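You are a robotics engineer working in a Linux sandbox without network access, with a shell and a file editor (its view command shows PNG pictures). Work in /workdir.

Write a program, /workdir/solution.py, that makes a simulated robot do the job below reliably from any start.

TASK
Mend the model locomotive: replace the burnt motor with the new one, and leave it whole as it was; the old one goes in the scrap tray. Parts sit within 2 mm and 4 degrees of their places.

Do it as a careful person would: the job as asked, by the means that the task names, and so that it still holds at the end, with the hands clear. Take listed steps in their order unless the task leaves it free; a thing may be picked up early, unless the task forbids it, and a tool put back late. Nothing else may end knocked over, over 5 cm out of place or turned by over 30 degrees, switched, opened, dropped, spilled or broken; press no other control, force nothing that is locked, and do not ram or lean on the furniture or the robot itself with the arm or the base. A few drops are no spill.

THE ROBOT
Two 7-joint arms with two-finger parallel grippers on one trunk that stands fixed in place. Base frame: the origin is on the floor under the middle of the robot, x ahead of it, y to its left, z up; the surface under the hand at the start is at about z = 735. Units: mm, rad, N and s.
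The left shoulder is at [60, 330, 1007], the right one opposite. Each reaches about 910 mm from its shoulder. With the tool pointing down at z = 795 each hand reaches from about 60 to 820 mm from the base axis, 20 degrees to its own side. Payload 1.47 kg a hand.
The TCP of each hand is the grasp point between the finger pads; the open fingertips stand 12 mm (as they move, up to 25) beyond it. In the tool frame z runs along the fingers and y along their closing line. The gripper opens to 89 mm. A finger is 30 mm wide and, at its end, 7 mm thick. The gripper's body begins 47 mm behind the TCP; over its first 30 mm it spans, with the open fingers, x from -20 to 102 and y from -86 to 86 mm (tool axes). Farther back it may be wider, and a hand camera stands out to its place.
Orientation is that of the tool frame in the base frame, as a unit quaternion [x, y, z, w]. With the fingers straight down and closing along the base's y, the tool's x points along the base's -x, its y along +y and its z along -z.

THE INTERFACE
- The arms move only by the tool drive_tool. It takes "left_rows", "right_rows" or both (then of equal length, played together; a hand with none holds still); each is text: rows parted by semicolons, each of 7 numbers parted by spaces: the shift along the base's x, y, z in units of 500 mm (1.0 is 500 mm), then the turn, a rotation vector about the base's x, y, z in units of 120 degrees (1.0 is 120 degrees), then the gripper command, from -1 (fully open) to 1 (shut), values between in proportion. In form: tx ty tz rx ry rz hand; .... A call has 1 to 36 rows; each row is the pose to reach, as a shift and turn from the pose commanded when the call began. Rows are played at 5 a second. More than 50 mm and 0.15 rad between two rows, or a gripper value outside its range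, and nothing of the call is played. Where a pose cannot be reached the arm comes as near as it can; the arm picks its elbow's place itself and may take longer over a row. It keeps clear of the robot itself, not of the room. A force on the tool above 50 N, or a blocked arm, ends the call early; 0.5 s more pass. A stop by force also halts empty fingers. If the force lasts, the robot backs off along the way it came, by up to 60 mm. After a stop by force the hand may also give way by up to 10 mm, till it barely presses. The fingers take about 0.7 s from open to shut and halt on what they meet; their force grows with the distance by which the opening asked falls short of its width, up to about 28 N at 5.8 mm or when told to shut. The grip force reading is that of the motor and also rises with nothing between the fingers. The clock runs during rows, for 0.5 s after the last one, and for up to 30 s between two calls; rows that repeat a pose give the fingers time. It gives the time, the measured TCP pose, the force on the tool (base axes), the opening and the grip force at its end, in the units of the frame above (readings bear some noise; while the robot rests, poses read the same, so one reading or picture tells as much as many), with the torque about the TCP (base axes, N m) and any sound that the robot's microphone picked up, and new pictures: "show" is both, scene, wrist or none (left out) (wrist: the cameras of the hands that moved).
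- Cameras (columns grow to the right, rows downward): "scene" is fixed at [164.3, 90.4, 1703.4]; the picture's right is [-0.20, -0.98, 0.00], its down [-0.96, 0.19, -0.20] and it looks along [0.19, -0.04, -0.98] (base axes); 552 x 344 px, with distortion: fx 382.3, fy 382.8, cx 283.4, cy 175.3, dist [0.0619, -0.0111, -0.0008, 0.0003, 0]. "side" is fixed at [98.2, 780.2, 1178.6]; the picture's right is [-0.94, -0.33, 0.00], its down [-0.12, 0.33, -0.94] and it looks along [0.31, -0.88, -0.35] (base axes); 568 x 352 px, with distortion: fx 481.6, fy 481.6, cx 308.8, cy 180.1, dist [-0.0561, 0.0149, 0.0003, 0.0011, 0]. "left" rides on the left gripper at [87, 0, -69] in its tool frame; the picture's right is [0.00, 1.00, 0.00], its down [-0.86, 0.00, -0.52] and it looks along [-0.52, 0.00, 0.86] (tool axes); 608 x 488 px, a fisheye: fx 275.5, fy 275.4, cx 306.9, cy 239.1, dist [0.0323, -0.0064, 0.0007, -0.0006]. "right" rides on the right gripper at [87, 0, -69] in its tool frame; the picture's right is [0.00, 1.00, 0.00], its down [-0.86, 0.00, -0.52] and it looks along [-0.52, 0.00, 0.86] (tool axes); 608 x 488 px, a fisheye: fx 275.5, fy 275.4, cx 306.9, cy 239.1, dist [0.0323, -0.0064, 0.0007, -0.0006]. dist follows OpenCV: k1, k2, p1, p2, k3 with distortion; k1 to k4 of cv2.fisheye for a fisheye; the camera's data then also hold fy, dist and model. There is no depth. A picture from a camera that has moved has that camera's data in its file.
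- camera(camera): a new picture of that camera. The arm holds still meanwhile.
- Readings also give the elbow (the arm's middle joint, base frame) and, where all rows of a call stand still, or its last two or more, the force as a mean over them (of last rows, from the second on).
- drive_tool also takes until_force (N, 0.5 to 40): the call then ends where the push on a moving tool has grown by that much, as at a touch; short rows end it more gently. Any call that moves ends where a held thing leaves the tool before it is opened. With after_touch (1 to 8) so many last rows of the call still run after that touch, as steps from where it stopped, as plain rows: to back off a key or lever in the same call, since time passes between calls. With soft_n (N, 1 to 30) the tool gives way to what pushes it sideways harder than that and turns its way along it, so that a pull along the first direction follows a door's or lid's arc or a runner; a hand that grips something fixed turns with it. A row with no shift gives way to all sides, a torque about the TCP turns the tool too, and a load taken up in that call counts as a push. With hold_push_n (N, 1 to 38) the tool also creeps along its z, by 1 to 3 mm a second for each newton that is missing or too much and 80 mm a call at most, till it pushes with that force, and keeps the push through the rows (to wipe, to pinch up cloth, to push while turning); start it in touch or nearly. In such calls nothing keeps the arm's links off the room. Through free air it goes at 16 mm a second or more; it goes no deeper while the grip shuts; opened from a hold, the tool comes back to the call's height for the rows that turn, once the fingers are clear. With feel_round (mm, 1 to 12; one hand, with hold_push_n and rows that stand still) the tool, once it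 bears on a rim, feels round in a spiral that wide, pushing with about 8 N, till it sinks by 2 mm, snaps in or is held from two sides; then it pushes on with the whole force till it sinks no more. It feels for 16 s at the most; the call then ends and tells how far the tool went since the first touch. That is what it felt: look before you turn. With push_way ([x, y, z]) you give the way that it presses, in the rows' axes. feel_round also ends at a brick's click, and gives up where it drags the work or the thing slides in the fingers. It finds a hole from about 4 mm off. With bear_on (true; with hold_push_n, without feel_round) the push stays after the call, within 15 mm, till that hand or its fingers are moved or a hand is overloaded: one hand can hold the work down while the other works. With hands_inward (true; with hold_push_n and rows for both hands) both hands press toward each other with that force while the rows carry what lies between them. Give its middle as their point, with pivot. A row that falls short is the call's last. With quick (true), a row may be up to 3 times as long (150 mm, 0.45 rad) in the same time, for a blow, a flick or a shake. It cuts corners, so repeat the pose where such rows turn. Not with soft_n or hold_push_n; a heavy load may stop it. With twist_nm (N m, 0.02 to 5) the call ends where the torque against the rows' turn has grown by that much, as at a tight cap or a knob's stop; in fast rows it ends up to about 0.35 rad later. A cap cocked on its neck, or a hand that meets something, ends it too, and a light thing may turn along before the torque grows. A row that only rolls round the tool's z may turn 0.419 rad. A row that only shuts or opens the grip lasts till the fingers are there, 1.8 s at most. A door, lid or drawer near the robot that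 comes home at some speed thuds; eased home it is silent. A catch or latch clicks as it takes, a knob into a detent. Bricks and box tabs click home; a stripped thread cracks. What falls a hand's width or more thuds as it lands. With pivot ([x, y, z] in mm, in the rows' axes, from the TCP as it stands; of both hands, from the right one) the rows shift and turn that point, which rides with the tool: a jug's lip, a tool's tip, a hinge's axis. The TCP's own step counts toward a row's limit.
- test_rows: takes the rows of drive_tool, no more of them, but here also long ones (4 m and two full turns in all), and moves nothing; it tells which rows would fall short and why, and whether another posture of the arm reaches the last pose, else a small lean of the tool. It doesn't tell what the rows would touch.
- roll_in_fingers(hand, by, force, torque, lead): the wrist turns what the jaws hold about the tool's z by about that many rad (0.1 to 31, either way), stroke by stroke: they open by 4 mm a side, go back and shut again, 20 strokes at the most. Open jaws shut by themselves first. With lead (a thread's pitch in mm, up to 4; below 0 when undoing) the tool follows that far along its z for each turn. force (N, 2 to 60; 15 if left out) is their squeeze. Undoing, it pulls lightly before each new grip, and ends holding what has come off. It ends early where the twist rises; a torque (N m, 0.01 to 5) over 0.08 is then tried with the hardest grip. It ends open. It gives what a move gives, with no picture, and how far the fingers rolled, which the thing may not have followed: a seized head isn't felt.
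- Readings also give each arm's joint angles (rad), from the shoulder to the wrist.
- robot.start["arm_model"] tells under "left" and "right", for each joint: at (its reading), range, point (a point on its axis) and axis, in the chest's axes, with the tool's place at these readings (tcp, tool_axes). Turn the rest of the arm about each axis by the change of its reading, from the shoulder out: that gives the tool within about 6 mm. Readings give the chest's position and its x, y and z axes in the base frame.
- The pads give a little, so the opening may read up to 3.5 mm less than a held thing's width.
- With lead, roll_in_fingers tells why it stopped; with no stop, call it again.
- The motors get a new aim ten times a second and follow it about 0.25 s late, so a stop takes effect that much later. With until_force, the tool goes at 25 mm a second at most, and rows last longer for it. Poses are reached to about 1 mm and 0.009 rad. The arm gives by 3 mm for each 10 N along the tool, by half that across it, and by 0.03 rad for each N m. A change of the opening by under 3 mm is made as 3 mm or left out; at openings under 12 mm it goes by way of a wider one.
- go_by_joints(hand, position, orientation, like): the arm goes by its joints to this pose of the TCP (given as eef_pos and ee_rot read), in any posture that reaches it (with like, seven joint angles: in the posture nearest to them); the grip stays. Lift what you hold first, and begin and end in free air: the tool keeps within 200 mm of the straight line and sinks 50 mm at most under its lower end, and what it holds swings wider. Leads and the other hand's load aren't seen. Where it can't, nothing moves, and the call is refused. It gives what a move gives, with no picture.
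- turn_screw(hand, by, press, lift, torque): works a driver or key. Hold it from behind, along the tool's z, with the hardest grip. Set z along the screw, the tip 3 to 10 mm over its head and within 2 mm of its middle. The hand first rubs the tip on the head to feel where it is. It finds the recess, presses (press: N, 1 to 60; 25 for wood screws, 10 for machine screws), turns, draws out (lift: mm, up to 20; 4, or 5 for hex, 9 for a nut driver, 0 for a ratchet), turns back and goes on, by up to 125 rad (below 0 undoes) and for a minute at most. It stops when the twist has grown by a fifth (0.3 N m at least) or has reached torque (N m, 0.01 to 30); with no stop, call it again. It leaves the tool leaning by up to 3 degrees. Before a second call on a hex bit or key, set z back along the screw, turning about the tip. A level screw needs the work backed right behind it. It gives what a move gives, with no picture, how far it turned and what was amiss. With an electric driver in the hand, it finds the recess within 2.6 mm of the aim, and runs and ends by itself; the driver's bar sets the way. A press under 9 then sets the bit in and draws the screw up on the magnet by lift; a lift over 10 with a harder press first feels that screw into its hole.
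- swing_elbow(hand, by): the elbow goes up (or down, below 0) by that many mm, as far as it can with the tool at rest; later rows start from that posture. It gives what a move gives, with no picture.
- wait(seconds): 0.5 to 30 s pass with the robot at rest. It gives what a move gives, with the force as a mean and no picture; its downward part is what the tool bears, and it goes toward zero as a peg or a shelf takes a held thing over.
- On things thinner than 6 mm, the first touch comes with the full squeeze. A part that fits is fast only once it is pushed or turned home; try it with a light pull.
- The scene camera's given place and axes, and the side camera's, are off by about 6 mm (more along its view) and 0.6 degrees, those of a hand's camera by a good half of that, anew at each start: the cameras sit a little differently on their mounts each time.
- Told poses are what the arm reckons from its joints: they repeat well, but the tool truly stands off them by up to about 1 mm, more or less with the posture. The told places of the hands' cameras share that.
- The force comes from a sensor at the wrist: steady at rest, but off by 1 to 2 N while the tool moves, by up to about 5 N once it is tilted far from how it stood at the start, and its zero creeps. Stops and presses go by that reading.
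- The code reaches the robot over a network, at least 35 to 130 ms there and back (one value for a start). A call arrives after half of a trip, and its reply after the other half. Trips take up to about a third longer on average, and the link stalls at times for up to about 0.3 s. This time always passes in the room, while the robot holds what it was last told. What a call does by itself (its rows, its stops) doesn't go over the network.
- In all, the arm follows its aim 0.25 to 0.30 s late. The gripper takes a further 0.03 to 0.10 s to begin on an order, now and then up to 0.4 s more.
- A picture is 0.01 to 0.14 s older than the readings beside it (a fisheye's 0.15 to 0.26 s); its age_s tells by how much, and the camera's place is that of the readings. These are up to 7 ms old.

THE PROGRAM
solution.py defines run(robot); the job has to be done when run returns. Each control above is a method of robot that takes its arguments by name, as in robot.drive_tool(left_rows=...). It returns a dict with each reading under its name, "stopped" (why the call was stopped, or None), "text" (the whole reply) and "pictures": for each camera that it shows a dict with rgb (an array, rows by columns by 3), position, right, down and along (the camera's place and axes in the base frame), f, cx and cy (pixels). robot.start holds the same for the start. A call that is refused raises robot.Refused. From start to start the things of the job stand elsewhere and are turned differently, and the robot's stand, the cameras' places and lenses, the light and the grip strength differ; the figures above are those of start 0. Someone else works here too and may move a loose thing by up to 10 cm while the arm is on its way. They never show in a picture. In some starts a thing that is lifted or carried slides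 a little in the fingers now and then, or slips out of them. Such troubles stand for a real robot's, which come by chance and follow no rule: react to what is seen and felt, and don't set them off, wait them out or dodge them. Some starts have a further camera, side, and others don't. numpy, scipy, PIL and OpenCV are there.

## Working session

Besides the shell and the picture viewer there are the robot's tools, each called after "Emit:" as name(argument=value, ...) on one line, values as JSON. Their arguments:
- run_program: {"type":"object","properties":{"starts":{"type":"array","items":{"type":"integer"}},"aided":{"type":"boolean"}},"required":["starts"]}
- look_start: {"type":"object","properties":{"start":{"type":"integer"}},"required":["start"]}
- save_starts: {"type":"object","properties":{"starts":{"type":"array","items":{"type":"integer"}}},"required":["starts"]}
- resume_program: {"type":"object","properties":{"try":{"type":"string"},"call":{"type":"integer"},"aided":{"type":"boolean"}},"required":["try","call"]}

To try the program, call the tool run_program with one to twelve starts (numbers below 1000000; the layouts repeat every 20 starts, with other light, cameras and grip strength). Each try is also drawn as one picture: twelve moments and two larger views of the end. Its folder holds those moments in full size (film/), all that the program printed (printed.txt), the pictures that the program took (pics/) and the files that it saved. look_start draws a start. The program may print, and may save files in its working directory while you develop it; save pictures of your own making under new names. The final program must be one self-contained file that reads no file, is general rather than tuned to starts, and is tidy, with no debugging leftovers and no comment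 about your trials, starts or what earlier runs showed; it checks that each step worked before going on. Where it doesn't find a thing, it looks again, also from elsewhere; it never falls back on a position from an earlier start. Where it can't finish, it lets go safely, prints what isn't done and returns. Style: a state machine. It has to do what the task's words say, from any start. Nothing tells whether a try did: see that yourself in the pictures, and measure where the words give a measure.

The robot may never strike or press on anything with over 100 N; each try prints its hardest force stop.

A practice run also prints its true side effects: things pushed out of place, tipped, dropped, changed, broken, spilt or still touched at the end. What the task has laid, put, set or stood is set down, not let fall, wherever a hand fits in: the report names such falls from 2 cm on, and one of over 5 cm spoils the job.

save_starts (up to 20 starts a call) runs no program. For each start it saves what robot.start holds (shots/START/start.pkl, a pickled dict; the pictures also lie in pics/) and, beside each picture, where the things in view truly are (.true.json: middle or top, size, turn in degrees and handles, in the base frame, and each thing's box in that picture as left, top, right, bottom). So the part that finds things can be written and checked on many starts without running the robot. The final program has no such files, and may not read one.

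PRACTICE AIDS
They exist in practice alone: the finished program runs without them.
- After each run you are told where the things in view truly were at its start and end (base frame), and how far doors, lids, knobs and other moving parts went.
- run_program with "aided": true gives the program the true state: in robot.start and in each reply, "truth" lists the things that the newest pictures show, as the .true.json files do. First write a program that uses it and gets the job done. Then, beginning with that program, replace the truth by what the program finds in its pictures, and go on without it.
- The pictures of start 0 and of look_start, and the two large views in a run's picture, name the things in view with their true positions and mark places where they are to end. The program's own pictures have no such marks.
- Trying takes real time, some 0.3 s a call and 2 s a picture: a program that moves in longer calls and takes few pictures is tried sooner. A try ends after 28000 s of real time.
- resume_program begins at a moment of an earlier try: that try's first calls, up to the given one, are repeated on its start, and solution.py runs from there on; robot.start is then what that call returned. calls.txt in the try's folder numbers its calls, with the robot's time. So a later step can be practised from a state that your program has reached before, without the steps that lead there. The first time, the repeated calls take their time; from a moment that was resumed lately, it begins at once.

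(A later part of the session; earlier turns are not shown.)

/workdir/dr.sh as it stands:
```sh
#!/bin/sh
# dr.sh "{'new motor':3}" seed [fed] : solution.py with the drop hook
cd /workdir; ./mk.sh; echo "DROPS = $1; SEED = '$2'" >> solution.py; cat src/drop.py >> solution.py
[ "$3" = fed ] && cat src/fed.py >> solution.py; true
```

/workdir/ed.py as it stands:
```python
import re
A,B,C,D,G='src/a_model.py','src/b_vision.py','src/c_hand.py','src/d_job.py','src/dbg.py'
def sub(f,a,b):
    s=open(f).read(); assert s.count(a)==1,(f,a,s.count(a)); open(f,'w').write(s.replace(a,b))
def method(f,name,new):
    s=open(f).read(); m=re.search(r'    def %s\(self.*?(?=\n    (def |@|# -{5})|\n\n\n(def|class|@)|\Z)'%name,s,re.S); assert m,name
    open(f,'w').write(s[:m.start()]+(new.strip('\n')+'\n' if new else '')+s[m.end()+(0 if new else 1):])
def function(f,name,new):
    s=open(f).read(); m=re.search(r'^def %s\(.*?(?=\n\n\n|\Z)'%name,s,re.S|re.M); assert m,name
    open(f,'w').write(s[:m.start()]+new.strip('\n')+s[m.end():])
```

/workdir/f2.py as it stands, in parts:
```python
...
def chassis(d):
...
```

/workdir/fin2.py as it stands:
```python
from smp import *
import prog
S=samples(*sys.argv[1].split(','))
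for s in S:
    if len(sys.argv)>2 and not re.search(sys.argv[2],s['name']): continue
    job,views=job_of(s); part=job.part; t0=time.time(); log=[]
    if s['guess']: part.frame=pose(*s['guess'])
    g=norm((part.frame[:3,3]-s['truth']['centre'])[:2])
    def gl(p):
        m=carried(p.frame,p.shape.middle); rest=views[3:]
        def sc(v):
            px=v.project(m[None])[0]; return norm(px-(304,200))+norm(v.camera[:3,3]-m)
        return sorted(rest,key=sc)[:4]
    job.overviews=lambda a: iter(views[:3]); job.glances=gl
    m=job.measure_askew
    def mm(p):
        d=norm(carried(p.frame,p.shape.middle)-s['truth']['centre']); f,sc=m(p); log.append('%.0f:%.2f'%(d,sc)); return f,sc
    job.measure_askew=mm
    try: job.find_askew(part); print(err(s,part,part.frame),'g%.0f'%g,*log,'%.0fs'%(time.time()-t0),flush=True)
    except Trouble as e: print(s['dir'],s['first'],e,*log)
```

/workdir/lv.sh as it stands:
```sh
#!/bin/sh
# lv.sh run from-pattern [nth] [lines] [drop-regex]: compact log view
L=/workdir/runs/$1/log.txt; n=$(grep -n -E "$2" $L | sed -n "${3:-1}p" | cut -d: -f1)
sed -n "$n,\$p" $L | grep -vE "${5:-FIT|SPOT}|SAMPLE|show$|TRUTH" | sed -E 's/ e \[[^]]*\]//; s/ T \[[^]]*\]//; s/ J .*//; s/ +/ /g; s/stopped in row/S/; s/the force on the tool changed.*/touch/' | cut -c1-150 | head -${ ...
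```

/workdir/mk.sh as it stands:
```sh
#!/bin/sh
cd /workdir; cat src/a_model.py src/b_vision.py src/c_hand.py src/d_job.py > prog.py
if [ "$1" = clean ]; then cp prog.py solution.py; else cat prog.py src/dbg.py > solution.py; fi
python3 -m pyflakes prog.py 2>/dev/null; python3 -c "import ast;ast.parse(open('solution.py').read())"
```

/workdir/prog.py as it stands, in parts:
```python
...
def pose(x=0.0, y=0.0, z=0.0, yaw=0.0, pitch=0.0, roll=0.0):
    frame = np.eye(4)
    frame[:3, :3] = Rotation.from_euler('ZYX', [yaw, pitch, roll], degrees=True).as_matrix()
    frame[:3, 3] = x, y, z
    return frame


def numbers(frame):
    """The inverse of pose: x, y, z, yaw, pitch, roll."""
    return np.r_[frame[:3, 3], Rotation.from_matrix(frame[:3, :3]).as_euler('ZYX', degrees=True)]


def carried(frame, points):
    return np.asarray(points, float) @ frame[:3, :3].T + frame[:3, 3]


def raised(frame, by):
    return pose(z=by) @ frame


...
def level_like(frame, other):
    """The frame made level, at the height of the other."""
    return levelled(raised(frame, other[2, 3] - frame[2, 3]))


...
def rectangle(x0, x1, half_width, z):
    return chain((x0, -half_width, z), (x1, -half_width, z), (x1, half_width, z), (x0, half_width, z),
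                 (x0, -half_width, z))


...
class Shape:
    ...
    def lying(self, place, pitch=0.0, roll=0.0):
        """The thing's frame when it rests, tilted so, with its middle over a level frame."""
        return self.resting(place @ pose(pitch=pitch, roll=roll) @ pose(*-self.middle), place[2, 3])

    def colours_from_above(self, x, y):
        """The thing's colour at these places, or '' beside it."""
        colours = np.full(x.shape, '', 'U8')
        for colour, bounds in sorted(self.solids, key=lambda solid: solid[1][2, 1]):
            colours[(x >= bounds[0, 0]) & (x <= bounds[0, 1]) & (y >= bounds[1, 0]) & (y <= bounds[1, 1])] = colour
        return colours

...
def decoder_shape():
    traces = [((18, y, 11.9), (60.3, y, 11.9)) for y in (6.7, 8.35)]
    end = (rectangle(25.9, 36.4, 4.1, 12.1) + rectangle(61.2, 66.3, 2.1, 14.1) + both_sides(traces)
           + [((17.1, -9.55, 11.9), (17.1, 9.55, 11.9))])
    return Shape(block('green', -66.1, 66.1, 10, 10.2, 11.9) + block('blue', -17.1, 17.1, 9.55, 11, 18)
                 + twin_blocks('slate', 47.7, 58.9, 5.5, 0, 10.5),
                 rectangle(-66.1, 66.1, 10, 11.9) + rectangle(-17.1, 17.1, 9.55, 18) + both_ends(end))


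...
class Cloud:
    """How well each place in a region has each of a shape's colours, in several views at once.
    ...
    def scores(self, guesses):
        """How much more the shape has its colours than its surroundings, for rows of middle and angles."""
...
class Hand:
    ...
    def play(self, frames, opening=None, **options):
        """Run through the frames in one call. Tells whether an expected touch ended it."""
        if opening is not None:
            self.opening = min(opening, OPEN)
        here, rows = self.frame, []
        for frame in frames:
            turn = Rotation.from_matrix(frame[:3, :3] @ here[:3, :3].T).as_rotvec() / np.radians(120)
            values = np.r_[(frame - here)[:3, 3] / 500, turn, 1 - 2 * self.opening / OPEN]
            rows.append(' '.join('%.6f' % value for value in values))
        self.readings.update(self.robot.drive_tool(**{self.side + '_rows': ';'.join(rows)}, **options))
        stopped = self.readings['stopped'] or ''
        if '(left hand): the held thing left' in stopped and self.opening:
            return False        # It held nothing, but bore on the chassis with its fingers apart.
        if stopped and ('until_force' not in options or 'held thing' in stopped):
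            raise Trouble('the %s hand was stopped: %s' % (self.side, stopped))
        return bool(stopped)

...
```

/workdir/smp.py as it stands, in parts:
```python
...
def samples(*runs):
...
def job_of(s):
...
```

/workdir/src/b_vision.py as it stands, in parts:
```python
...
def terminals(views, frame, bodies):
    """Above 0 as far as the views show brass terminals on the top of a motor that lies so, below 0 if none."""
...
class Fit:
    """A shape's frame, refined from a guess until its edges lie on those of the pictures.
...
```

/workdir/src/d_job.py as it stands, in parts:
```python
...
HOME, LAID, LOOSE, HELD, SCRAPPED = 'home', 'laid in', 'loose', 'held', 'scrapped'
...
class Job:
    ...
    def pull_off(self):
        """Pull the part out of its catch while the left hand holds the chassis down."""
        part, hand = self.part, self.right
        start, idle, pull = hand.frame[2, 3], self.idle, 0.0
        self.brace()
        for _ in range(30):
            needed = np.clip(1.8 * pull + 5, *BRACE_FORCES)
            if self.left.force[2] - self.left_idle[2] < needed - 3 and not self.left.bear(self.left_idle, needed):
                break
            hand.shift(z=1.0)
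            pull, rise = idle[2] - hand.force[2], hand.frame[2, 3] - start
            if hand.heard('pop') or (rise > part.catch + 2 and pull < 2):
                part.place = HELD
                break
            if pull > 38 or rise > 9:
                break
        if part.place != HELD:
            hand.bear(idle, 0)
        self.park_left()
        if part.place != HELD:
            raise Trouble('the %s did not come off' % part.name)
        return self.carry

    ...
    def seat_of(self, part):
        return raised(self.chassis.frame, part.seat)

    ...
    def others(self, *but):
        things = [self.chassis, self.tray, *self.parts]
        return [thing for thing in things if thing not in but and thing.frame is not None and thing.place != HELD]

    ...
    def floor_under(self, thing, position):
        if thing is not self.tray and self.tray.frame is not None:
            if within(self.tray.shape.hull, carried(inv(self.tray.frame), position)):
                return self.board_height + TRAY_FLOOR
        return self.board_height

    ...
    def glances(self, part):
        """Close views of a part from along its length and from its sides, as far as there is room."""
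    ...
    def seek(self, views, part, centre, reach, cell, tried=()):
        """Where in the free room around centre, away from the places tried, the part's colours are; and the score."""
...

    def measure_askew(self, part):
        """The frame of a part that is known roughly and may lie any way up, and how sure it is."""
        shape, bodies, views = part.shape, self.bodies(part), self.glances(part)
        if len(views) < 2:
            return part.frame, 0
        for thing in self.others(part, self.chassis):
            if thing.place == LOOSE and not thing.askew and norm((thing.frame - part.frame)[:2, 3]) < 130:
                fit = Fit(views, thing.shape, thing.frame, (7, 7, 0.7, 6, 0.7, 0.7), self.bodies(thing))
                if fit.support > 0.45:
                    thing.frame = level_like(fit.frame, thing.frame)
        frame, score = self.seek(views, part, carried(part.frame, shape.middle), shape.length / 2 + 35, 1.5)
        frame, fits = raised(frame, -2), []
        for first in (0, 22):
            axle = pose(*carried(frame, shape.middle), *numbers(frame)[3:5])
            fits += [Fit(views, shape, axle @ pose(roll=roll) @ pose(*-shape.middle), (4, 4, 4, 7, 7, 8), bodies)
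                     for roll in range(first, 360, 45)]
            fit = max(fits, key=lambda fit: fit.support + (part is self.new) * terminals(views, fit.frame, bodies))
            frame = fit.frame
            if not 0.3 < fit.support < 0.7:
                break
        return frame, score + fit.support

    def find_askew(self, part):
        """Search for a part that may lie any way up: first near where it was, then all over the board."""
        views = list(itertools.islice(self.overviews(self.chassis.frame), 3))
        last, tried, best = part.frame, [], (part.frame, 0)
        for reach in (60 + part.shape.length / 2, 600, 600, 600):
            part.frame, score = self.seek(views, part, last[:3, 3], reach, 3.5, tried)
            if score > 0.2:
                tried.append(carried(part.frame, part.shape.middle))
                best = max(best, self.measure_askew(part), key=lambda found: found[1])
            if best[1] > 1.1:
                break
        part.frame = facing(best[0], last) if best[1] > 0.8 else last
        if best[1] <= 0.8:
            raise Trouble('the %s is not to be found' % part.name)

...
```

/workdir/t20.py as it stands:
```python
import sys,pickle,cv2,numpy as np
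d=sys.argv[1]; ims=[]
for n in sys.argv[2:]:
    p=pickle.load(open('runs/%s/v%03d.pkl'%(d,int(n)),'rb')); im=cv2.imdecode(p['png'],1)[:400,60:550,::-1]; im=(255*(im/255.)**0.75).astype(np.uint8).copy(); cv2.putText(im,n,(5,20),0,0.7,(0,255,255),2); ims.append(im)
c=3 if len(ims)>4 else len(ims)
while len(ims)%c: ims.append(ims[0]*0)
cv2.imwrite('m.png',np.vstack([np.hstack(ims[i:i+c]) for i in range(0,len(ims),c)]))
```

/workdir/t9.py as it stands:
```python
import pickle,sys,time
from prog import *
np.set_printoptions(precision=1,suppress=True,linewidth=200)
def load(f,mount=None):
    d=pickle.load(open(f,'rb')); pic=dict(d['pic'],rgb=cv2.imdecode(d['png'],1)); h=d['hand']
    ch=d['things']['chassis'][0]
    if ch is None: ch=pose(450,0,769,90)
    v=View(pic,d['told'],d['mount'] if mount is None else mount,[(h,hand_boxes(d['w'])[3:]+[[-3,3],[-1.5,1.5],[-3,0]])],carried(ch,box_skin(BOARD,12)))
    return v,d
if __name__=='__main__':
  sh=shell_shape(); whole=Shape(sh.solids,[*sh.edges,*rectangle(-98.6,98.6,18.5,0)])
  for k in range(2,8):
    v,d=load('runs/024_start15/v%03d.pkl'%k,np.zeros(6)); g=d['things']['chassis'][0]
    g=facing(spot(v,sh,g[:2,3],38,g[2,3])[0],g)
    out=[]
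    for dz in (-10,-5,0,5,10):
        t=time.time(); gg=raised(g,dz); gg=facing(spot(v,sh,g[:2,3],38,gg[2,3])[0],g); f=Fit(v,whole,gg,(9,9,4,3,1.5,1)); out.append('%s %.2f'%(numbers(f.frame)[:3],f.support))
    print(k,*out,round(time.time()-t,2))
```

View /workdir/m.png

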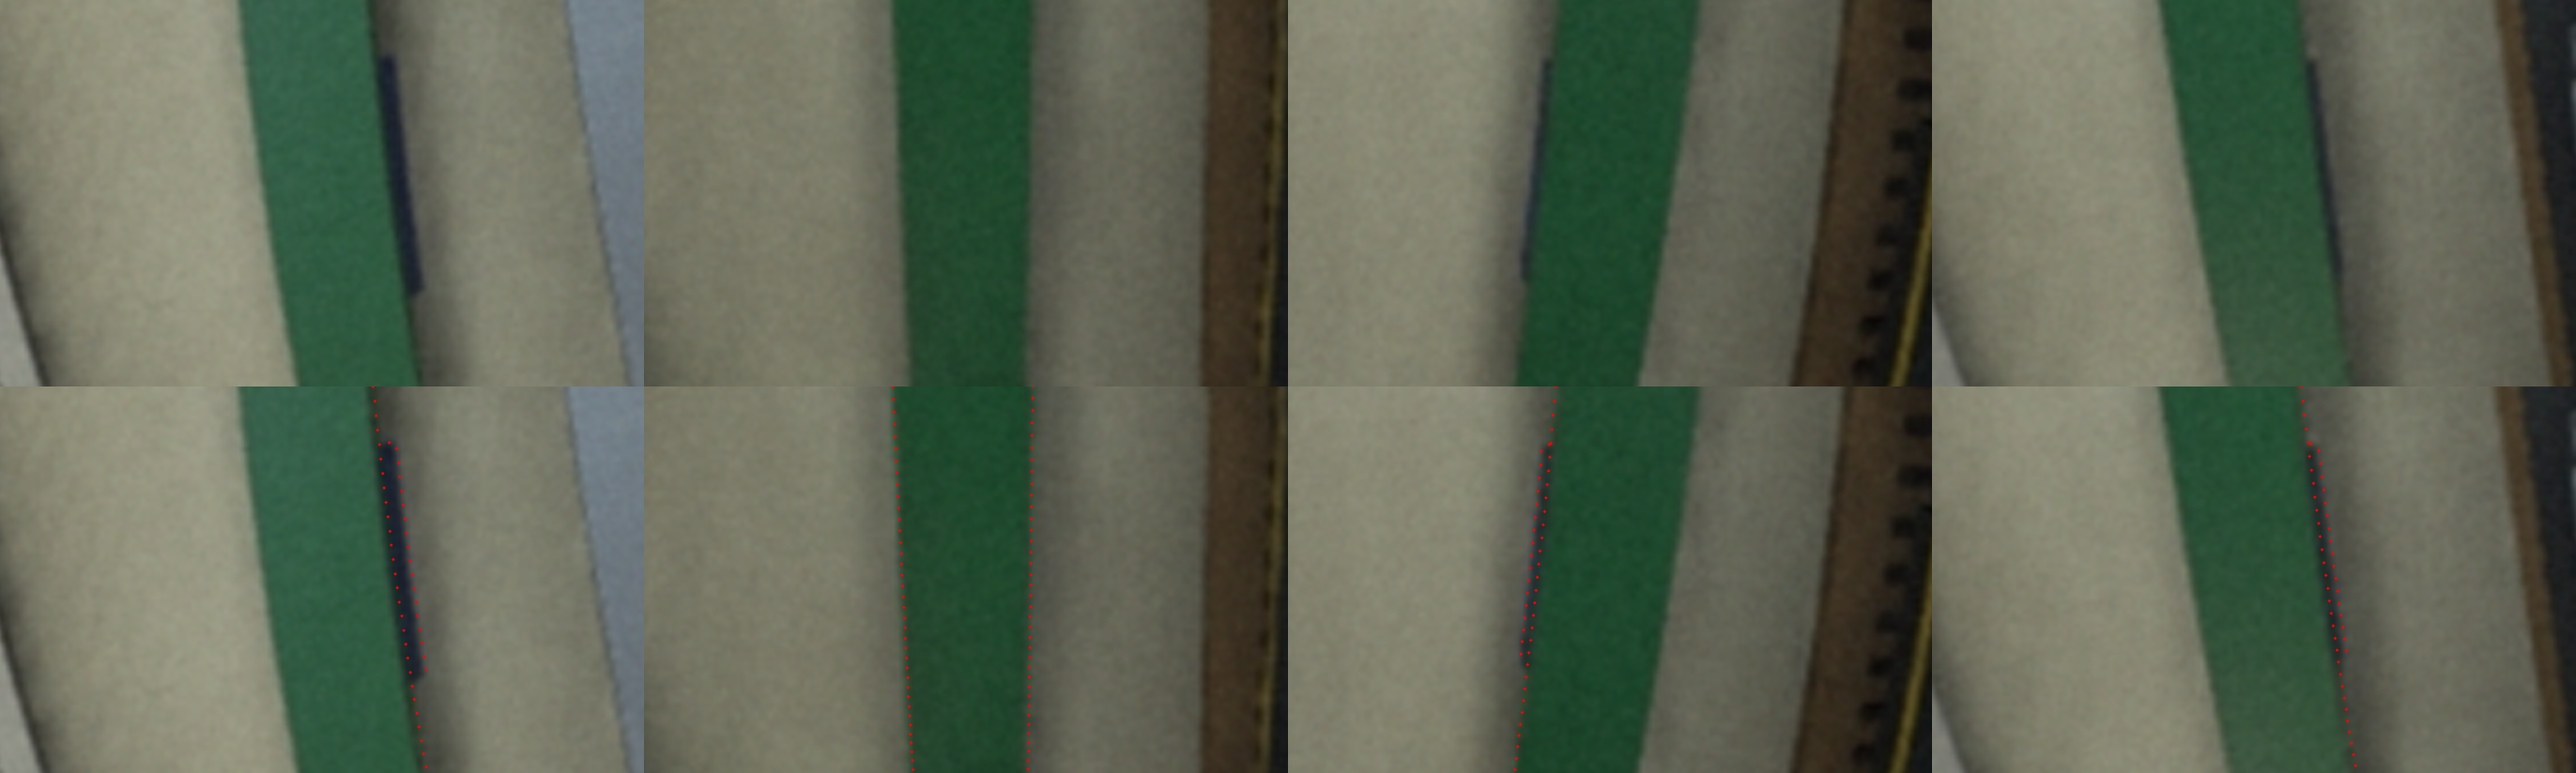

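```bash
cd /workdir && python3 - <<'E'
from ed import *
sub(A,"""           + [((17.1, -9.55, 11.9), (17.1, 9.55, 11.9))])""","""           + rectangle(47.7, 58.9, 5.5, 0) + [((17.1, -9.55, 11.9), (17.1, 9.55, 11.9))])""")
E
./mk.sh; (python3 fin2.py 036,037 'shell|decoder' > o1.txt &  python3 fin2.py 036,037 'motor|weight' > o2.txt; wait); cat o1.txt o2.txt
```

```text
decoder     036/65:14  d[1 0 2] yaw  +0 pitch  +2 roll  +2 tilt   3/  0 g1 3:1.42 10s
decoder     036/65:73  d[0 0 1] yaw  -0 pitch  +0 roll  -0 tilt   0/  0 g1 5:1.66 6s
decoder     036/66:14  d[0 0 0] yaw  +0 pitch  +0 roll  +1 tilt   1/  0 g43 3:1.63 6s
decoder     036/66:21  d[0 0 0] yaw  +1 pitch  +0 roll  +0 tilt   0/  0 g0 5:1.72 7s
decoder     036/67:14  d[ 1 -1  2] yaw  +0 pitch  -0 roll -63 tilt  63/ 61 g44 7:1.35 9s
decoder     036/67:21  d[ 1 -1  0] yaw  -0 pitch  +0 roll  +0 tilt   0/  0 g2 5:1.72 6s
decoder     036/67:86  d[2 0 0] yaw  -1 pitch  +1 roll+179 tilt 179/180 g45 2:1.01 6:1.05 27:1.06 7:1.00 45s
decoder     036/67:93  d[ 2  0 -1] yaw  -0 pitch  +0 roll-159 tilt 159/180 g2 3:1.07 22:1.08 6:1.08 3:1.06 53s
decoder     036/67:100 d[1 0 0] yaw  +0 pitch  +0 roll  -0 tilt   0/  0 g1 7:1.69 6s
shell       037/68:11  d[ 0 -1  1] yaw  -0 pitch  +0 roll  -0 tilt   0/  0 g29 5:1.41 14s
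shell       037/68:98  d[0 0 1] yaw  +0 pitch  -0 roll  +0 tilt   0/  0 g4 4:1.42 12s
shell       037/69:89  d[ 1 -1  8] yaw  +2 pitch  +6 roll  +2 tilt   7/  0 g21 5:1.03 3:0.96 6:1.06 5:1.06 72s
shell       037/70:11  d[1 0 1] yaw  +0 pitch  +0 roll  -0 tilt   0/  0 g54 5:1.47 14s
shell       037/71:11  d[ 0 -1  9] yaw  -1 pitch  -3 roll+178 tilt 176/  0 g57 16:1.18 17s
shell       037/71:118 d[-1  0  0] yaw  +0 pitch  -0 roll +89 tilt  89/ 89 g81 5:1.51 13s
new motor   036/65:32  d[0 0 1] yaw  -1 pitch  +0 roll  -0 tilt   0/  0 g41 2:1.41 5s
new motor   036/65:39  d[0 0 1] yaw  -0 pitch  +0 roll  -0 tilt   0/  0 g1 2:1.46 5s
new motor   036/65:50  d[0 0 1] yaw  -0 pitch  -0 roll  -0 tilt   0/  0 g43 3:1.46 5s
runs/036_start65 57 the new motor is not to be found 68:0.34 100:0.35 154:0.39 209:0.13
new motor   036/66:39  d[1 0 0] yaw  +1 pitch +30 roll -20 tilt  36/ 37 g28 75:0.48 81:0.51 15:1.00 61:0.46 25s
new motor   036/67:39  d[1 0 1] yaw  -1 pitch  -1 roll -90 tilt  90/ 90 g65 6:1.38 7s
new motor   036/67:46  d[1 0 1] yaw  -0 pitch  -0 roll  -0 tilt   0/  0 g1 5:1.47 6s
new motor   036/67:55  d[1 0 1] yaw  -0 pitch  +0 roll +91 tilt  91/ 90 g49 4:1.47 6s
new motor   036/67:62  d[1 0 1] yaw  -0 pitch  +0 roll +90 tilt  90/ 90 g11 4:1.48 4s
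new motor   036/67:69  d[ 1 -1  1] yaw  -0 pitch  +0 roll  +0 tilt   0/  0 g2 4:1.51 5s
weight      037/68:23  d[-3 -1  4] yaw  -0 pitch  -0 roll +23 tilt  23/ 90 g45 14:1.11 10s
weight      037/68:30  d[0 0 1] yaw  +0 pitch  +0 roll  +1 tilt   1/  0 g1 6:1.58 7s
burnt motor 037/68:39  d[0 0 0] yaw  +0 pitch  -0 roll -90 tilt  90/ 90 g62 5:1.52 7s
burnt motor 037/68:47  d[ 1 -1  0] yaw  +1 pitch  -1 roll -90 tilt  90/ 90 g10 2:1.52 5s
weight      037/68:58  d[0 0 1] yaw  +0 pitch  -0 roll  +1 tilt   1/  0 g3 6:1.50 7s
weight      037/68:67  d[ 0 -1  0] yaw  +0 pitch  +0 roll +90 tilt  90/ 90 g30 7:1.50 5s
weight      037/68:74  d[ 0 -1  1] yaw  -0 pitch  +0 roll +90 tilt  90/ 90 g33 7:1.06 10:1.47 11s
weight      037/68:81  d[0 0 1] yaw  +0 pitch  +0 roll  +1 tilt   1/  0 g1 6:1.52 7s
weight      037/69:20  d[ 1 -1  1] yaw  -0 pitch  +0 roll  -1 tilt   1/  0 g46 5:1.18 8s
burnt motor 037/69:29  d[ 0  0 -1] yaw  -0 pitch  +0 roll-179 tilt 179/  0 g60 3:1.38 7s
burnt motor 037/69:38  d[-1  1  1] yaw  +1 pitch  -2 roll -90 tilt  90/ 90 g88 7:1.41 7s
burnt motor 037/69:46  d[0 0 0] yaw  -1 pitch  +1 roll -90 tilt  90/ 90 g11 2:1.48 3s
weight      037/69:58  d[0 0 1] yaw  -0 pitch  -0 roll  +0 tilt   0/  0 g2 4:1.46 7s
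weight      037/69:67  d[1 0 1] yaw  +0 pitch  -0 roll  -0 tilt   0/  0 g53 6:1.53 7s
weight      037/69:74  d[0 0 1] yaw  +0 pitch  -0 roll  +1 tilt   1/  0 g1 5:1.50 8s
burnt motor 037/70:32  d[1 0 1] yaw  -5 pitch  +1 roll+112 tilt 112/ 90 g63 9:1.10 7s
burnt motor 037/70:39  d[1 0 1] yaw  +0 pitch  -2 roll -91 tilt  91/ 90 g11 2:1.53 7s
burnt motor 037/70:46  d[0 0 0] yaw  -0 pitch  -2 roll -90 tilt  90/ 90 g10 2:1.52 5s
burnt motor 037/70:53  d[0 0 0] yaw  -1 pitch  +0 roll -90 tilt  90/ 90 g14 6:1.59 3s
burnt motor 037/70:60  d[0 0 0] yaw  -0 pitch  -1 roll -90 tilt  90/ 90 g10 1:1.54 4s
weight      037/70:72  d[ 0 -1  1] yaw  -0 pitch  +0 roll +89 tilt  89/ 90 g28 4:1.07 10:1.41 20s
weight      037/70:80  d[ 1 -1  0] yaw  -0 pitch  -0 roll +88 tilt  88/ 90 g56 5:1.58 8s
weight      037/70:92  d[0 0 9] yaw  +0 pitch  +0 roll +88 tilt  88/ 90 g53 11:1.12 15s
weight      037/71:40  d[0 0 1] yaw  -0 pitch  -0 roll  +1 tilt   1/  0 g24 6:1.53 5s
burnt motor 037/71:53  d[ 167 -184    5] yaw -79 pitch  +0 roll -91 tilt  91/ 90 g110 86:0.57 251:0.81 100:0.71 207:0.64 26s
burnt motor 037/71:84  d[0 0 0] yaw  -0 pitch  -0 roll -90 tilt  90/ 90 g10 2:1.57 2s
weight      037/71:95  d[-2 -1  0] yaw  +0 pitch  +1 roll  +1 tilt   1/  0 g3 6:1.59 3s
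```

```bash
cd /workdir && python3 - <<'E'
from ed import *
method(D,'measure_askew','''
    def measure_askew(self, part):
        """The frame of a part that is known roughly and may lie any way up, and how sure it is."""
        shape, bodies, views = part.shape, self.bodies(part), self.glances(part)
        if len(views) < 2:
            return part.frame, 0
        for thing in self.others(part, self.chassis):
            if thing.place == LOOSE and not thing.askew and norm((thing.frame - part.frame)[:2, 3]) < 130:
                fit = Fit(views, thing.shape, thing.frame, (7, 7, 0.7, 6, 0.7, 0.7), self.bodies(thing))
                if fit.support > 0.45:
                    thing.frame = level_like(fit.frame, thing.frame)
        rough, score = self.seek(views, part, carried(part.frame, shape.middle), shape.length / 2 + 35, 1.5)
        middle, fits = carried(rough, shape.middle), []

        def fitted(guesses):
            fits.extend(Fit(views, shape, guess, (4, 4, 4, 7, 7, 8), bodies) for guess in guesses)
            return max(fits, key=lambda fit: fit.support + (part is self.new) * terminals(views, fit.frame, bodies))

        floor = pose(*middle[:2], self.floor_under(part, middle), numbers(rough)[3])
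        best = fitted([shape.lying(floor, 0, roll) for roll in range(0, 360, 90)]
                      + [self.seat_of(part) @ pose(z=2)] * bool(norm((floor - self.chassis.frame)[:2, 3]) < 12))
        if best.support < 0.7:
            best = fitted(shape.rolled(raised(rough, -3), range(0, 360, 45)))
        if 0.3 < best.support < 0.7:
            best = fitted(shape.rolled(best.frame, range(22, 360, 45)))
        return best.frame, score + best.support
''')
sub(A,'''    def colours_from_above(self''','''    def rolled(self, frame, rolls):
        """The thing's frames when it keeps its middle and its long axis, but has these rolls."""
        axle = pose(*carried(frame, self.middle), *numbers(frame)[3:5])
        return [axle @ pose(roll=roll) @ pose(*-self.middle) for roll in rolls]

    def colours_from_above(self''')
sub(D,"if best[1] > 0.8 else last\n        if best[1] <= 0.8:","if best[1] > 0.9 else last\n        if best[1] <= 0.9:")
E
./mk.sh; (python3 fin2.py 036,037 'shell|decoder|new' > o1.txt &  python3 fin2.py 036,037 'burnt|weight' > o2.txt; wait); cat o1.txt o2.txt | awk '{ok=($0 ~ /1\.[3-9][0-9] [0-9]+s$/)} !ok'; cat o1.txt o2.txt | wc -l;  cat o1.txt o2.txt | sed -E 's/.*d(\[[^]]*\]).*tilt *([0-9]+)\/ *([0-9]+).*/\1 \2\/\3/' | tr '\n' ';'
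```

```text
runs/036_start65 57 the new motor is not to be found 68:0.33 100:0.48 154:0.50 209:0.13
new motor   036/66:39  d[ 1  1 -1] yaw  +1 pitch +34 roll -19 tilt  38/ 37 g28 75:0.55 81:1.06 15:1.08 61:0.52 31s
decoder     036/67:86  d[2 0 0] yaw  -1 pitch  +1 roll+179 tilt 179/180 g45 2:1.04 6:1.03 27:1.05 7:1.01 51s
decoder     036/67:93  d[ 2  0 -1] yaw  -0 pitch  +0 roll-159 tilt 159/180 g2 3:1.08 22:1.08 6:1.06 3:1.07 37s
weight      037/69:20  d[1 0 1] yaw  -0 pitch  +0 roll  -1 tilt   1/  0 g46 5:1.25 6s
burnt motor 037/70:32  d[1 0 1] yaw  -1 pitch  +1 roll+109 tilt 109/ 90 g63 9:1.08 52:1.27 18s
runs/037_start71 53 the burnt motor is not to be found 86:0.55 251:0.82 100:0.71 207:0.68
52
[1 0 0] 1/0;[0 0 1] 0/0;[0 0 1] 1/0;[0 0 1] 0/0;runs/036_start65 57 the new motor is not to be found 68:0.33 100:0.48 154:0.50 209:0.13;[0 0 1] 0/0;[0 0 0] 1/0;[0 0 0] 0/0;[ 1  1 -1] 38/37;[ 1 -1  2] 62/61;[ 1 -1  0] 0/0;[ 1 -1  1] 90/90;[1 0 1] 1/0;[1 0 1] 90/90;[1 0 1] 90/90;[ 2 -1  1] 1/0;[2 0 0] 179/180;[ 2  0 -1] 159/180;[1 0 0] 0/0;[ 0 -1  1] 0/0;[0 0 1] 0/0;[0 0 0] 0/0;[1 0 1] 0/0;[-1 -1 -1] 1/0;[-1  0  0] 89/89;[0 0 0] 89/90;[0 0 1] 1/0;[0 0 0] 90/90;[ 0 -1  0] 90/90;[0 0 1] 1/0;[ 0 -1  0] 89/90;[0 0 1] 90/90;[0 0 1] 1/0;[1 0 1] 1/0;[0 0 1] 0/0;[-1  1  1] 90/90;[0 0 0] 90/90;[0 0 1] 0/0;[1 0 1] 1/0;[0 0 1] 1/0;[1 0 1] 109/90;[ 1 -1  1] 90/90;[ 0 -1  0] 90/90;[0 0 0] 90/90;[0 0 0] 90/90;[ 0 -1  1] 88/90;[ 1 -1  1] 88/90;[0 0 1] 89/90;[0 0 1] 1/0;runs/037_start71 53 the burnt motor is not to be found 86:0.55 251:0.82 100:0.71 207:0.68;[-1  0 -1] 90/90;[-2 -1 -1] 1/0;
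```

```bash
cd /workdir && cat > t22.py <<'E'
from smp import *
import prog
for s in samples('036'):
    if not('65' in s['dir'] and s['first']==57): continue
    job,views=job_of(s); part=job.part; t=s['truth']; print(s['guess'],t, [(x.name,numbers(x.frame)[:4].round()) for x in job.others(part)])
    C=[]; o=prog.Cloud.best
    def best(self,count=6000):
        C.append(self); return o(self,count)
    prog.Cloud.best=best
    f,sc=job.seek(views[:3],part,np.array(s['guess'][:3]),87,3.5); prog.Cloud.best=o; c=C[0]
    g=np.array([[*t['centre'],t['yaw'],0,r] for r in (0,90,180,-90)])
    print(s['dir'],s['first'],(carried(f,part.shape.middle)-t['centre']).round(),numbers(f)[3:].round(),round(sc,2),'true',c.scores(g).round(2))
E
python3 t22.py; python3 t20.py 036_start65 57 58 59 60
```

```text
[264.8, -7.6, 744.0, -90.0, -0.3, -0.9] {'name': 'new motor', 'centre': [333.0, 6.0, 754.0], 'size': [54.0, 16.0, 20.0], 'yaw': 90.0, 'tilt': 0, 'foot_top_z': [744.0, 764.0]} [('chassis', array([400.,  15., 769.,  90.])), ('scrap tray', array([285., 180., 744., -90.])), ('burnt motor', array([285., 182., 748.,  90.])), ('weight', array([ 324., -118.,  744.,   91.])), ('decoder', array([473.,  22., 744.,  90.])), ('shell', array([ 471., -142.,  744.,   90.]))]
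runs/036_start65 57 [-66. -13.   3.] [90. -4. -0.] 0.64 true [-0. -0. -0. -0.]
```

View /workdir/m.png

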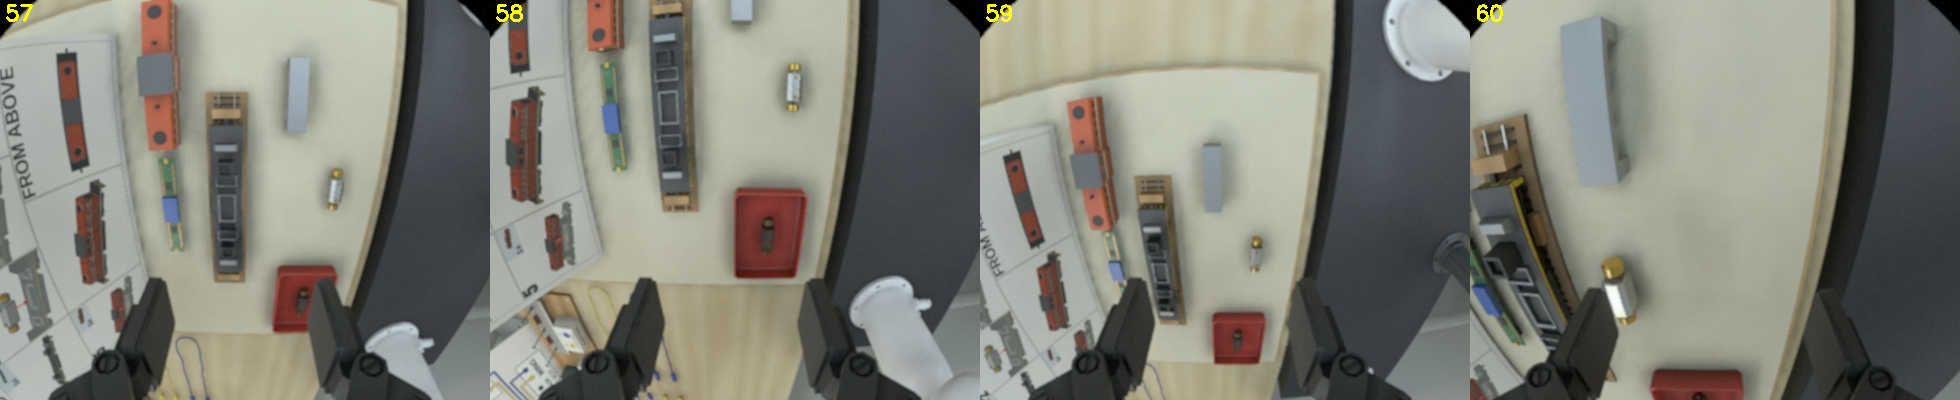

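```bash
cd /workdir && grep -hE "^ +[0-9]+ r n.*left hand" runs/0[23]*/log.txt | wc -l; grep -hE "^ +[0-9]+ l n.*left hand\): the held" runs/03*/log.txt | wc -l; grep -h "TROUBLE" runs/02[6-9]*/log.txt runs/03*/log.txt | sed -E 's/row [0-9]+/row/; s/[0-9]\.[0-9]/N/' | cut -c1-110 | sort | uniq -c | sort -rn | head -30
python3 - <<'E'
from ed import *
sub(D,"if best[1] > 1.1:","if best[1] > 1:")
E
./dr.sh "{'shell':4,'weight':2,'decoder':2}" c
```

```text
23
11
     69 TROUBLE carry the right hand was stopped: the held thing left the tool (hook)
     13 TROUBLE carry the right hand was stopped: stopped in row (right hand): the held thing left the tool; the comma
     12 TROUBLE carry something is in the way
      9 TROUBLE locate the decoder is not to be found
      8 TROUBLE locate the right hand cannot reach its pose
      8 TROUBLE grip the fingers met something beside the burnt motor
      6 TROUBLE grip the fingers did not close on the burnt motor
      5 TROUBLE grip the fingers did not close on the weight
      4 TROUBLE search the shell is not to be found
      4 TROUBLE locate the shell is not in its seat
      4 TROUBLE grip the fingers met something beside the new motor
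      4 TROUBLE carry the scrap tray is not to be found
      3 TROUBLE locate the shell is not to be found
      1 TROUBLE turn_over the right hand was stopped: stopped in row (right hand): the held thing left the tool; the c
      1 TROUBLE set_down the right hand was stopped: stopped in row (right hand): the held thing left the tool; the co
      1 TROUBLE search the burnt motor is not to be found
      1 TROUBLE recover the left hand was stopped: stopped in row (right hand): the held thing left the tool; the comm
      1 TROUBLE pull_off the decoder did not come off
      1 TROUBLE press the shell is not in its socket
      1 TROUBLE press the new motor is not in its socket
      1 TROUBLE locate the new motor is not to be found
      1 TROUBLE drag the top of the shell is not felt
```

```bash
cd /workdir && grep -E "^ +[0-9]+ r n.*left hand" runs/0[23]*/log.txt | sed -E 's/ e \[.*L/ L/' | cut -c1-190 | tail -8; grep -l "pull_off the decoder did not" runs/0*/log.txt; d=$(grep -l "pull_off the decoder did not" runs/0*/log.txt | tail -1); n=$(grep -n "pull_off the decoder did not" $d | cut -d: -f1); sed -n "$((n-26)),${n}p" $d | sed -E 's/ e \[[^]]*\]//; s/ T \[[^]]*\]//; s/ +/ /g' | cut -c1-170
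```

```text
runs/024_start8/log.txt:    51 r n4 [ 334.   -95.5  844.6 -270.1    0.2   -0.1] L0.3 stopped in row 4 (left hand): the held thing left the tool; the commanded pose is now the measured one
runs/024_start9/log.txt:    52 r n2 [ 500.1  -34.9  845.9 -270.    -0.1    0.4] L3.7 stopped in row 2 (left hand): the held thing left the tool; the commanded pose is now the measured one he
runs/024_start9/log.txt:    53 r n7 [ 536.3 -116.6  845.8 -270.2    0.     0.3] L4.7 stopped in row 4 (left hand): the held thing left the tool; the commanded pose is now the measured one
runs/027_start14/log.txt:    51 r n3 [ 399.    65.1  813.9 -269.8    0.4    0.2] L3.8 stopped in row 3 (left hand): the held thing left the tool; the commanded pose is now the measured one
runs/028_start1/log.txt:    47 r n3 [ 400.9  -35.1  807.5 -269.7    0.    -0.2] L1.0 stopped in row 1 (left hand): the held thing left the tool; the commanded pose is now the measured one
runs/028_start8/log.txt:    62 r n3 [ 401.1  -84.8  819.  -270.5    0.1   -0.1] L0.8 stopped in row 3 (left hand): the held thing left the tool; the commanded pose is now the measured one
runs/030_start40/log.txt:    54 r n3 [ 451.2   17.9  817.3 -270.1   -0.1   -0.4] L3.5 stopped in row 3 (left hand): the held thing left the tool; the commanded pose is now the measured one h
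runs/030_start50/log.txt:    66 r n3 [ 499.4   16.6  824.  -269.8   -0.1    0.2] L0.2 stopped in row 2 (left hand): the held thing left the tool; the commanded pose is now the measured one
runs/024_start9/log.txt
runs/032_start63/log.txt
 91 r n1 [ 398.5 -35.4 831. -269.5 0. 0. ] F [0. 0.2 0.4] w 31.6 L-0.5 
 92 r n2 [ 398.5 -35.3 831. -269.5 0. 0. ] F [0. 0.1 0.3] w 31.6 L-0.5 
 93 r n4 [ 398.7 -35.1 819. -269.5 0. 0. ] F [ 0.3 -0.1 0.7] w 31.6 L-0.3 until_force
 94 r n3 [ 398.8 -35.1 820. -270. 0. 0. ] F [-0.1 0. 2.2] w 18.9 L-0.4 
STATE pull_off decoder t=175.9 J 0.6 0.2 0.2 2.3 -0.0 0.7 2.3 | -0.2 -0.1 -0.3 2.4 0.9 1.5 -2.5 mount 
 95 l n8 [397.6 109.3 818.9 90.5 62.2 0.4] F [ 0.1 0.1 -0.3] w 38.7 L-0.3 
 96 l n10 [398.6 26.8 799.1 90.2 61.6 -0.2] F [ 0.2 0.2 -0.6] w 38.7 L-0.6 until_force
 97 l n3 [399. 27.7 799.1 90.2 61.6 -0.2] F [ 0.3 0.1 -0.4] w 25.6 L-0.4 
 98 l n3 [399. 27.7 799.2 90.2 61.6 -0.2] F [ 0.2 0. -0.3] w 25.6 L-0.3 
 99 l n3 [399. 27.7 799.2 90.2 61.6 -0.2] F [ 0.1 0.2 -0.3] w 25.6 L-0.3 
 100 l n7 [399.6 28. 794.1 90.3 61.8 -0. ] F [0.4 0.3 0.3] w 25.6 L0.3 stopped in row 6 (left hand): the force on the tool changed by as much as was asked; the commanded 
 101 l n3 [399.5 28. 794.1 90.1 61.9 -0.1] F [-1.2 1.3 4.4] w 25.6 L4.4 
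 102 l n3 [399.6 28. 794. 90. 62.1 -0.3] F [-0.9 1.2 8.6] w 25.6 L8.6 
 103 r n3 [ 398.5 -35. 820.9 -270. 0. -0.2] F [ 0.2 -0.2 0.1] w 18.9 L8.5 
 104 r n3 [ 398.6 -34.9 821.9 -270. 0. 0. ] F [-0.2 -0.1 0.1] w 18.9 L8.5 
 105 r n3 [ 398.6 -34.7 823. -270. 0. 0. ] F [-0.6 -0.2 0.4] w 18.9 L8.5 
 106 r n3 [ 398.3 -35. 824.1 -270. 0. 0. ] F [-0.1 -0.1 0.2] w 18.9 L8.4 
 107 r n3 [ 398.2 -34.8 825. -270. 0. 0. ] F [ 0. -0.1 0. ] w 18.9 L8.4 
 108 r n3 [ 398.8 -35. 825.9 -270. 0. 0. ] F [-0.1 -0.2 -0.1] w 18.9 L8.7 
 109 r n3 [ 398.6 -35.1 826.9 -270. 0. 0. ] F [-0.4 -0.5 0. ] w 18.9 L8.7 
 110 r n3 [ 398.7 -35. 827.9 -270. 0. 0. ] F [-0.2 -0.4 -0.2] w 18.9 L8.5 
 111 r n3 [ 398.5 -35.1 829.1 -270. 0. 0. ] F [ 0. -0.1 -0.4] w 18.9 L8.5 
 112 l n3 [399.3 28. 794.1 90.2 61.9 -0.2] F [ 1.1 -0.3 2.3] w 25.6 L2.3 
 113 l n2 [398.1 28.7 799. 90.2 61.9 -0.2] F [ 0.3 0.2 -0.5] w 38.4 L-0.5 
 114 l n5 [397.1 109.4 824. 90.2 61.9 -0.2] F [ 0.5 0.1 -0.7] w 38.4 L-0.7 
 115 l n7 [397. 300.2 942.9 90.3 61.8 -0.1] F [ 0.1 -0.1 -0.7] w 44.5 L-0.7 
TROUBLE pull_off the decoder did not come off
```

```bash
cd /workdir && cat > t23.py <<'E'
import glob,re,sys
for d in sorted(glob.glob('runs/03[0-9]_*/log.txt'))[-int(sys.argv[1]):]:
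    cur=None; last=None; prev=None
    for l in open(d):
        m=re.match(r'\s+\d+ r n\d+ \[(.*?)\] e.* F \[(.*?)\] T .* w ([\d.]+) L([-\d.]+)(.*)',l)
        if m:
            v=(float(m.group(1).split()[2]),float(m.group(2).split()[2]),'pop' in m.group(5),float(m.group(4)))
            if cur is not None: cur.append(v)
            else: prev,last=last,v
        if l.startswith('STATE pull_off'): cur=[]; name=l.split()[2]
        elif l.startswith('STATE') and cur is not None:
            if name!='decoder': print(d[5:-8],name,'i%.1f'%prev[1],' '.join('%.0f:%.0f%s'%(z-last[0],prev[1]-f,'P'*p) for z,f,p,_ in cur))
            cur=None
E
python3 t23.py 14
```

```text
032_start62 shell i0.2 0:3 0:6 0:9 0:12 0:15 7:-2
032_start62 burnt i0.3 -0:2 -0:5 0:8 2:7 2:8 6:1
032_start63 shell i0.5 0:3 0:6 0:10 0:13 4:3 4:4 5:6 5:7 6:7 10:1
032_start63 burnt i0.7 -0:3 0:5 1:5 4:5 5:1
032_start64 shell i0.0 0:2 0:6 0:9 0:12 5:0P
032_start64 burnt i0.0 -0:-0 -0:3 -0:5 1:6 2:7 2:8 5:9 4:10 5:13 10:0
034_start101 shell i-0.6 -0:3 -0:6 -0:9 -0:13 -0:15 0:18 0:20 10:-3P
034_start101 burnt i-0.2 -0:2 -0:5 -0:7 -0:9 0:10 1:10 2:11 2:12 8:1
034_start102 shell i0.1 -0:3 -0:5 0:9 0:12 9:-3P
034_start102 burnt i0.6 -0:3 -0:6 0:8 2:8 2:8 6:1
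034_start103 shell i0.6 -0:2 -0:6 -0:9 0:12 0:14 0:16 0:18 0:19 10:0P
034_start103 burnt i0.7 -0:3 -0:5 -0:8 0:10 1:11 1:11 2:12 2:16 9:1
036_start65 shell i0.0 0:3 0:6 0:10 0:12 0:14 9:-4P
036_start65 burnt i0.3 -0:0 -0:3 1:4 1:4 4:5 6:1
036_start66 shell i-0.1 0:0 0:3 0:6 0:9 0:11 9:-3P
036_start66 burnt i-0.2 -0:0 -0:3 0:5 1:7 2:7 3:10 7:1
036_start67 shell i0.2 -0:2 -0:6 -0:9 -0:12 -0:14 -0:16 -0:17 9:-3P
036_start67 burnt i-0.2 -0:2 -0:5 -0:8 -0:10 0:12 1:12 4:-2 4:-0 4:1
037_start68 shell i-0.3 -0:2 -0:6 -0:8 0:11 8:-2P
037_start68 burnt i0.3 -0:3 1:4 2:3 4:4 5:1
037_start69 shell i0.1 -0:2 -0:5 0:9 0:12 -0:14 -0:15 8:-3P
037_start69 shell i0.3 0:0 1:2 2:1 4:0
037_start69 burnt i0.6 -0:3 -0:5 -0:8 0:11 2:11 2:12 8:1
037_start70 shell i0.6 0:2 0:5 0:8 0:10 0:14 7:-0P
037_start70 burnt i0.1 -0:2 -0:5 1:5 2:5 4:0
037_start71 shell i0.2 0:2 0:6 0:10 0:12 0:15 9:-3P
037_start71 shell i0.3 1:0 2:0 3:0
037_start71 burnt i0.2 -0:2 0:4 0:5 2:6 2:10 3:10 7:1
```

```bash
cd /workdir && python3 - <<'E'
from ed import *
sub(D,"(rise > part.catch + 2 and pull < 2):","(rise > part.catch + 2 and pull < max(2, rise / 2)):")
sub(D,"if pull > 38 or rise > 9:","if pull > 38 or rise > 12:")
sub(C,"""in stopped and self.opening:
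            return False        # It held nothing, but bore on the chassis with its fingers apart.""","""in stopped and (self.opening or self.side == 'right'):
            return False        # The bracing fingers touch a part on both sides, but do not hold it.""")
E
./dr.sh "{'shell':4,'weight':2,'decoder':2}" c
```

```text
(no output)
```

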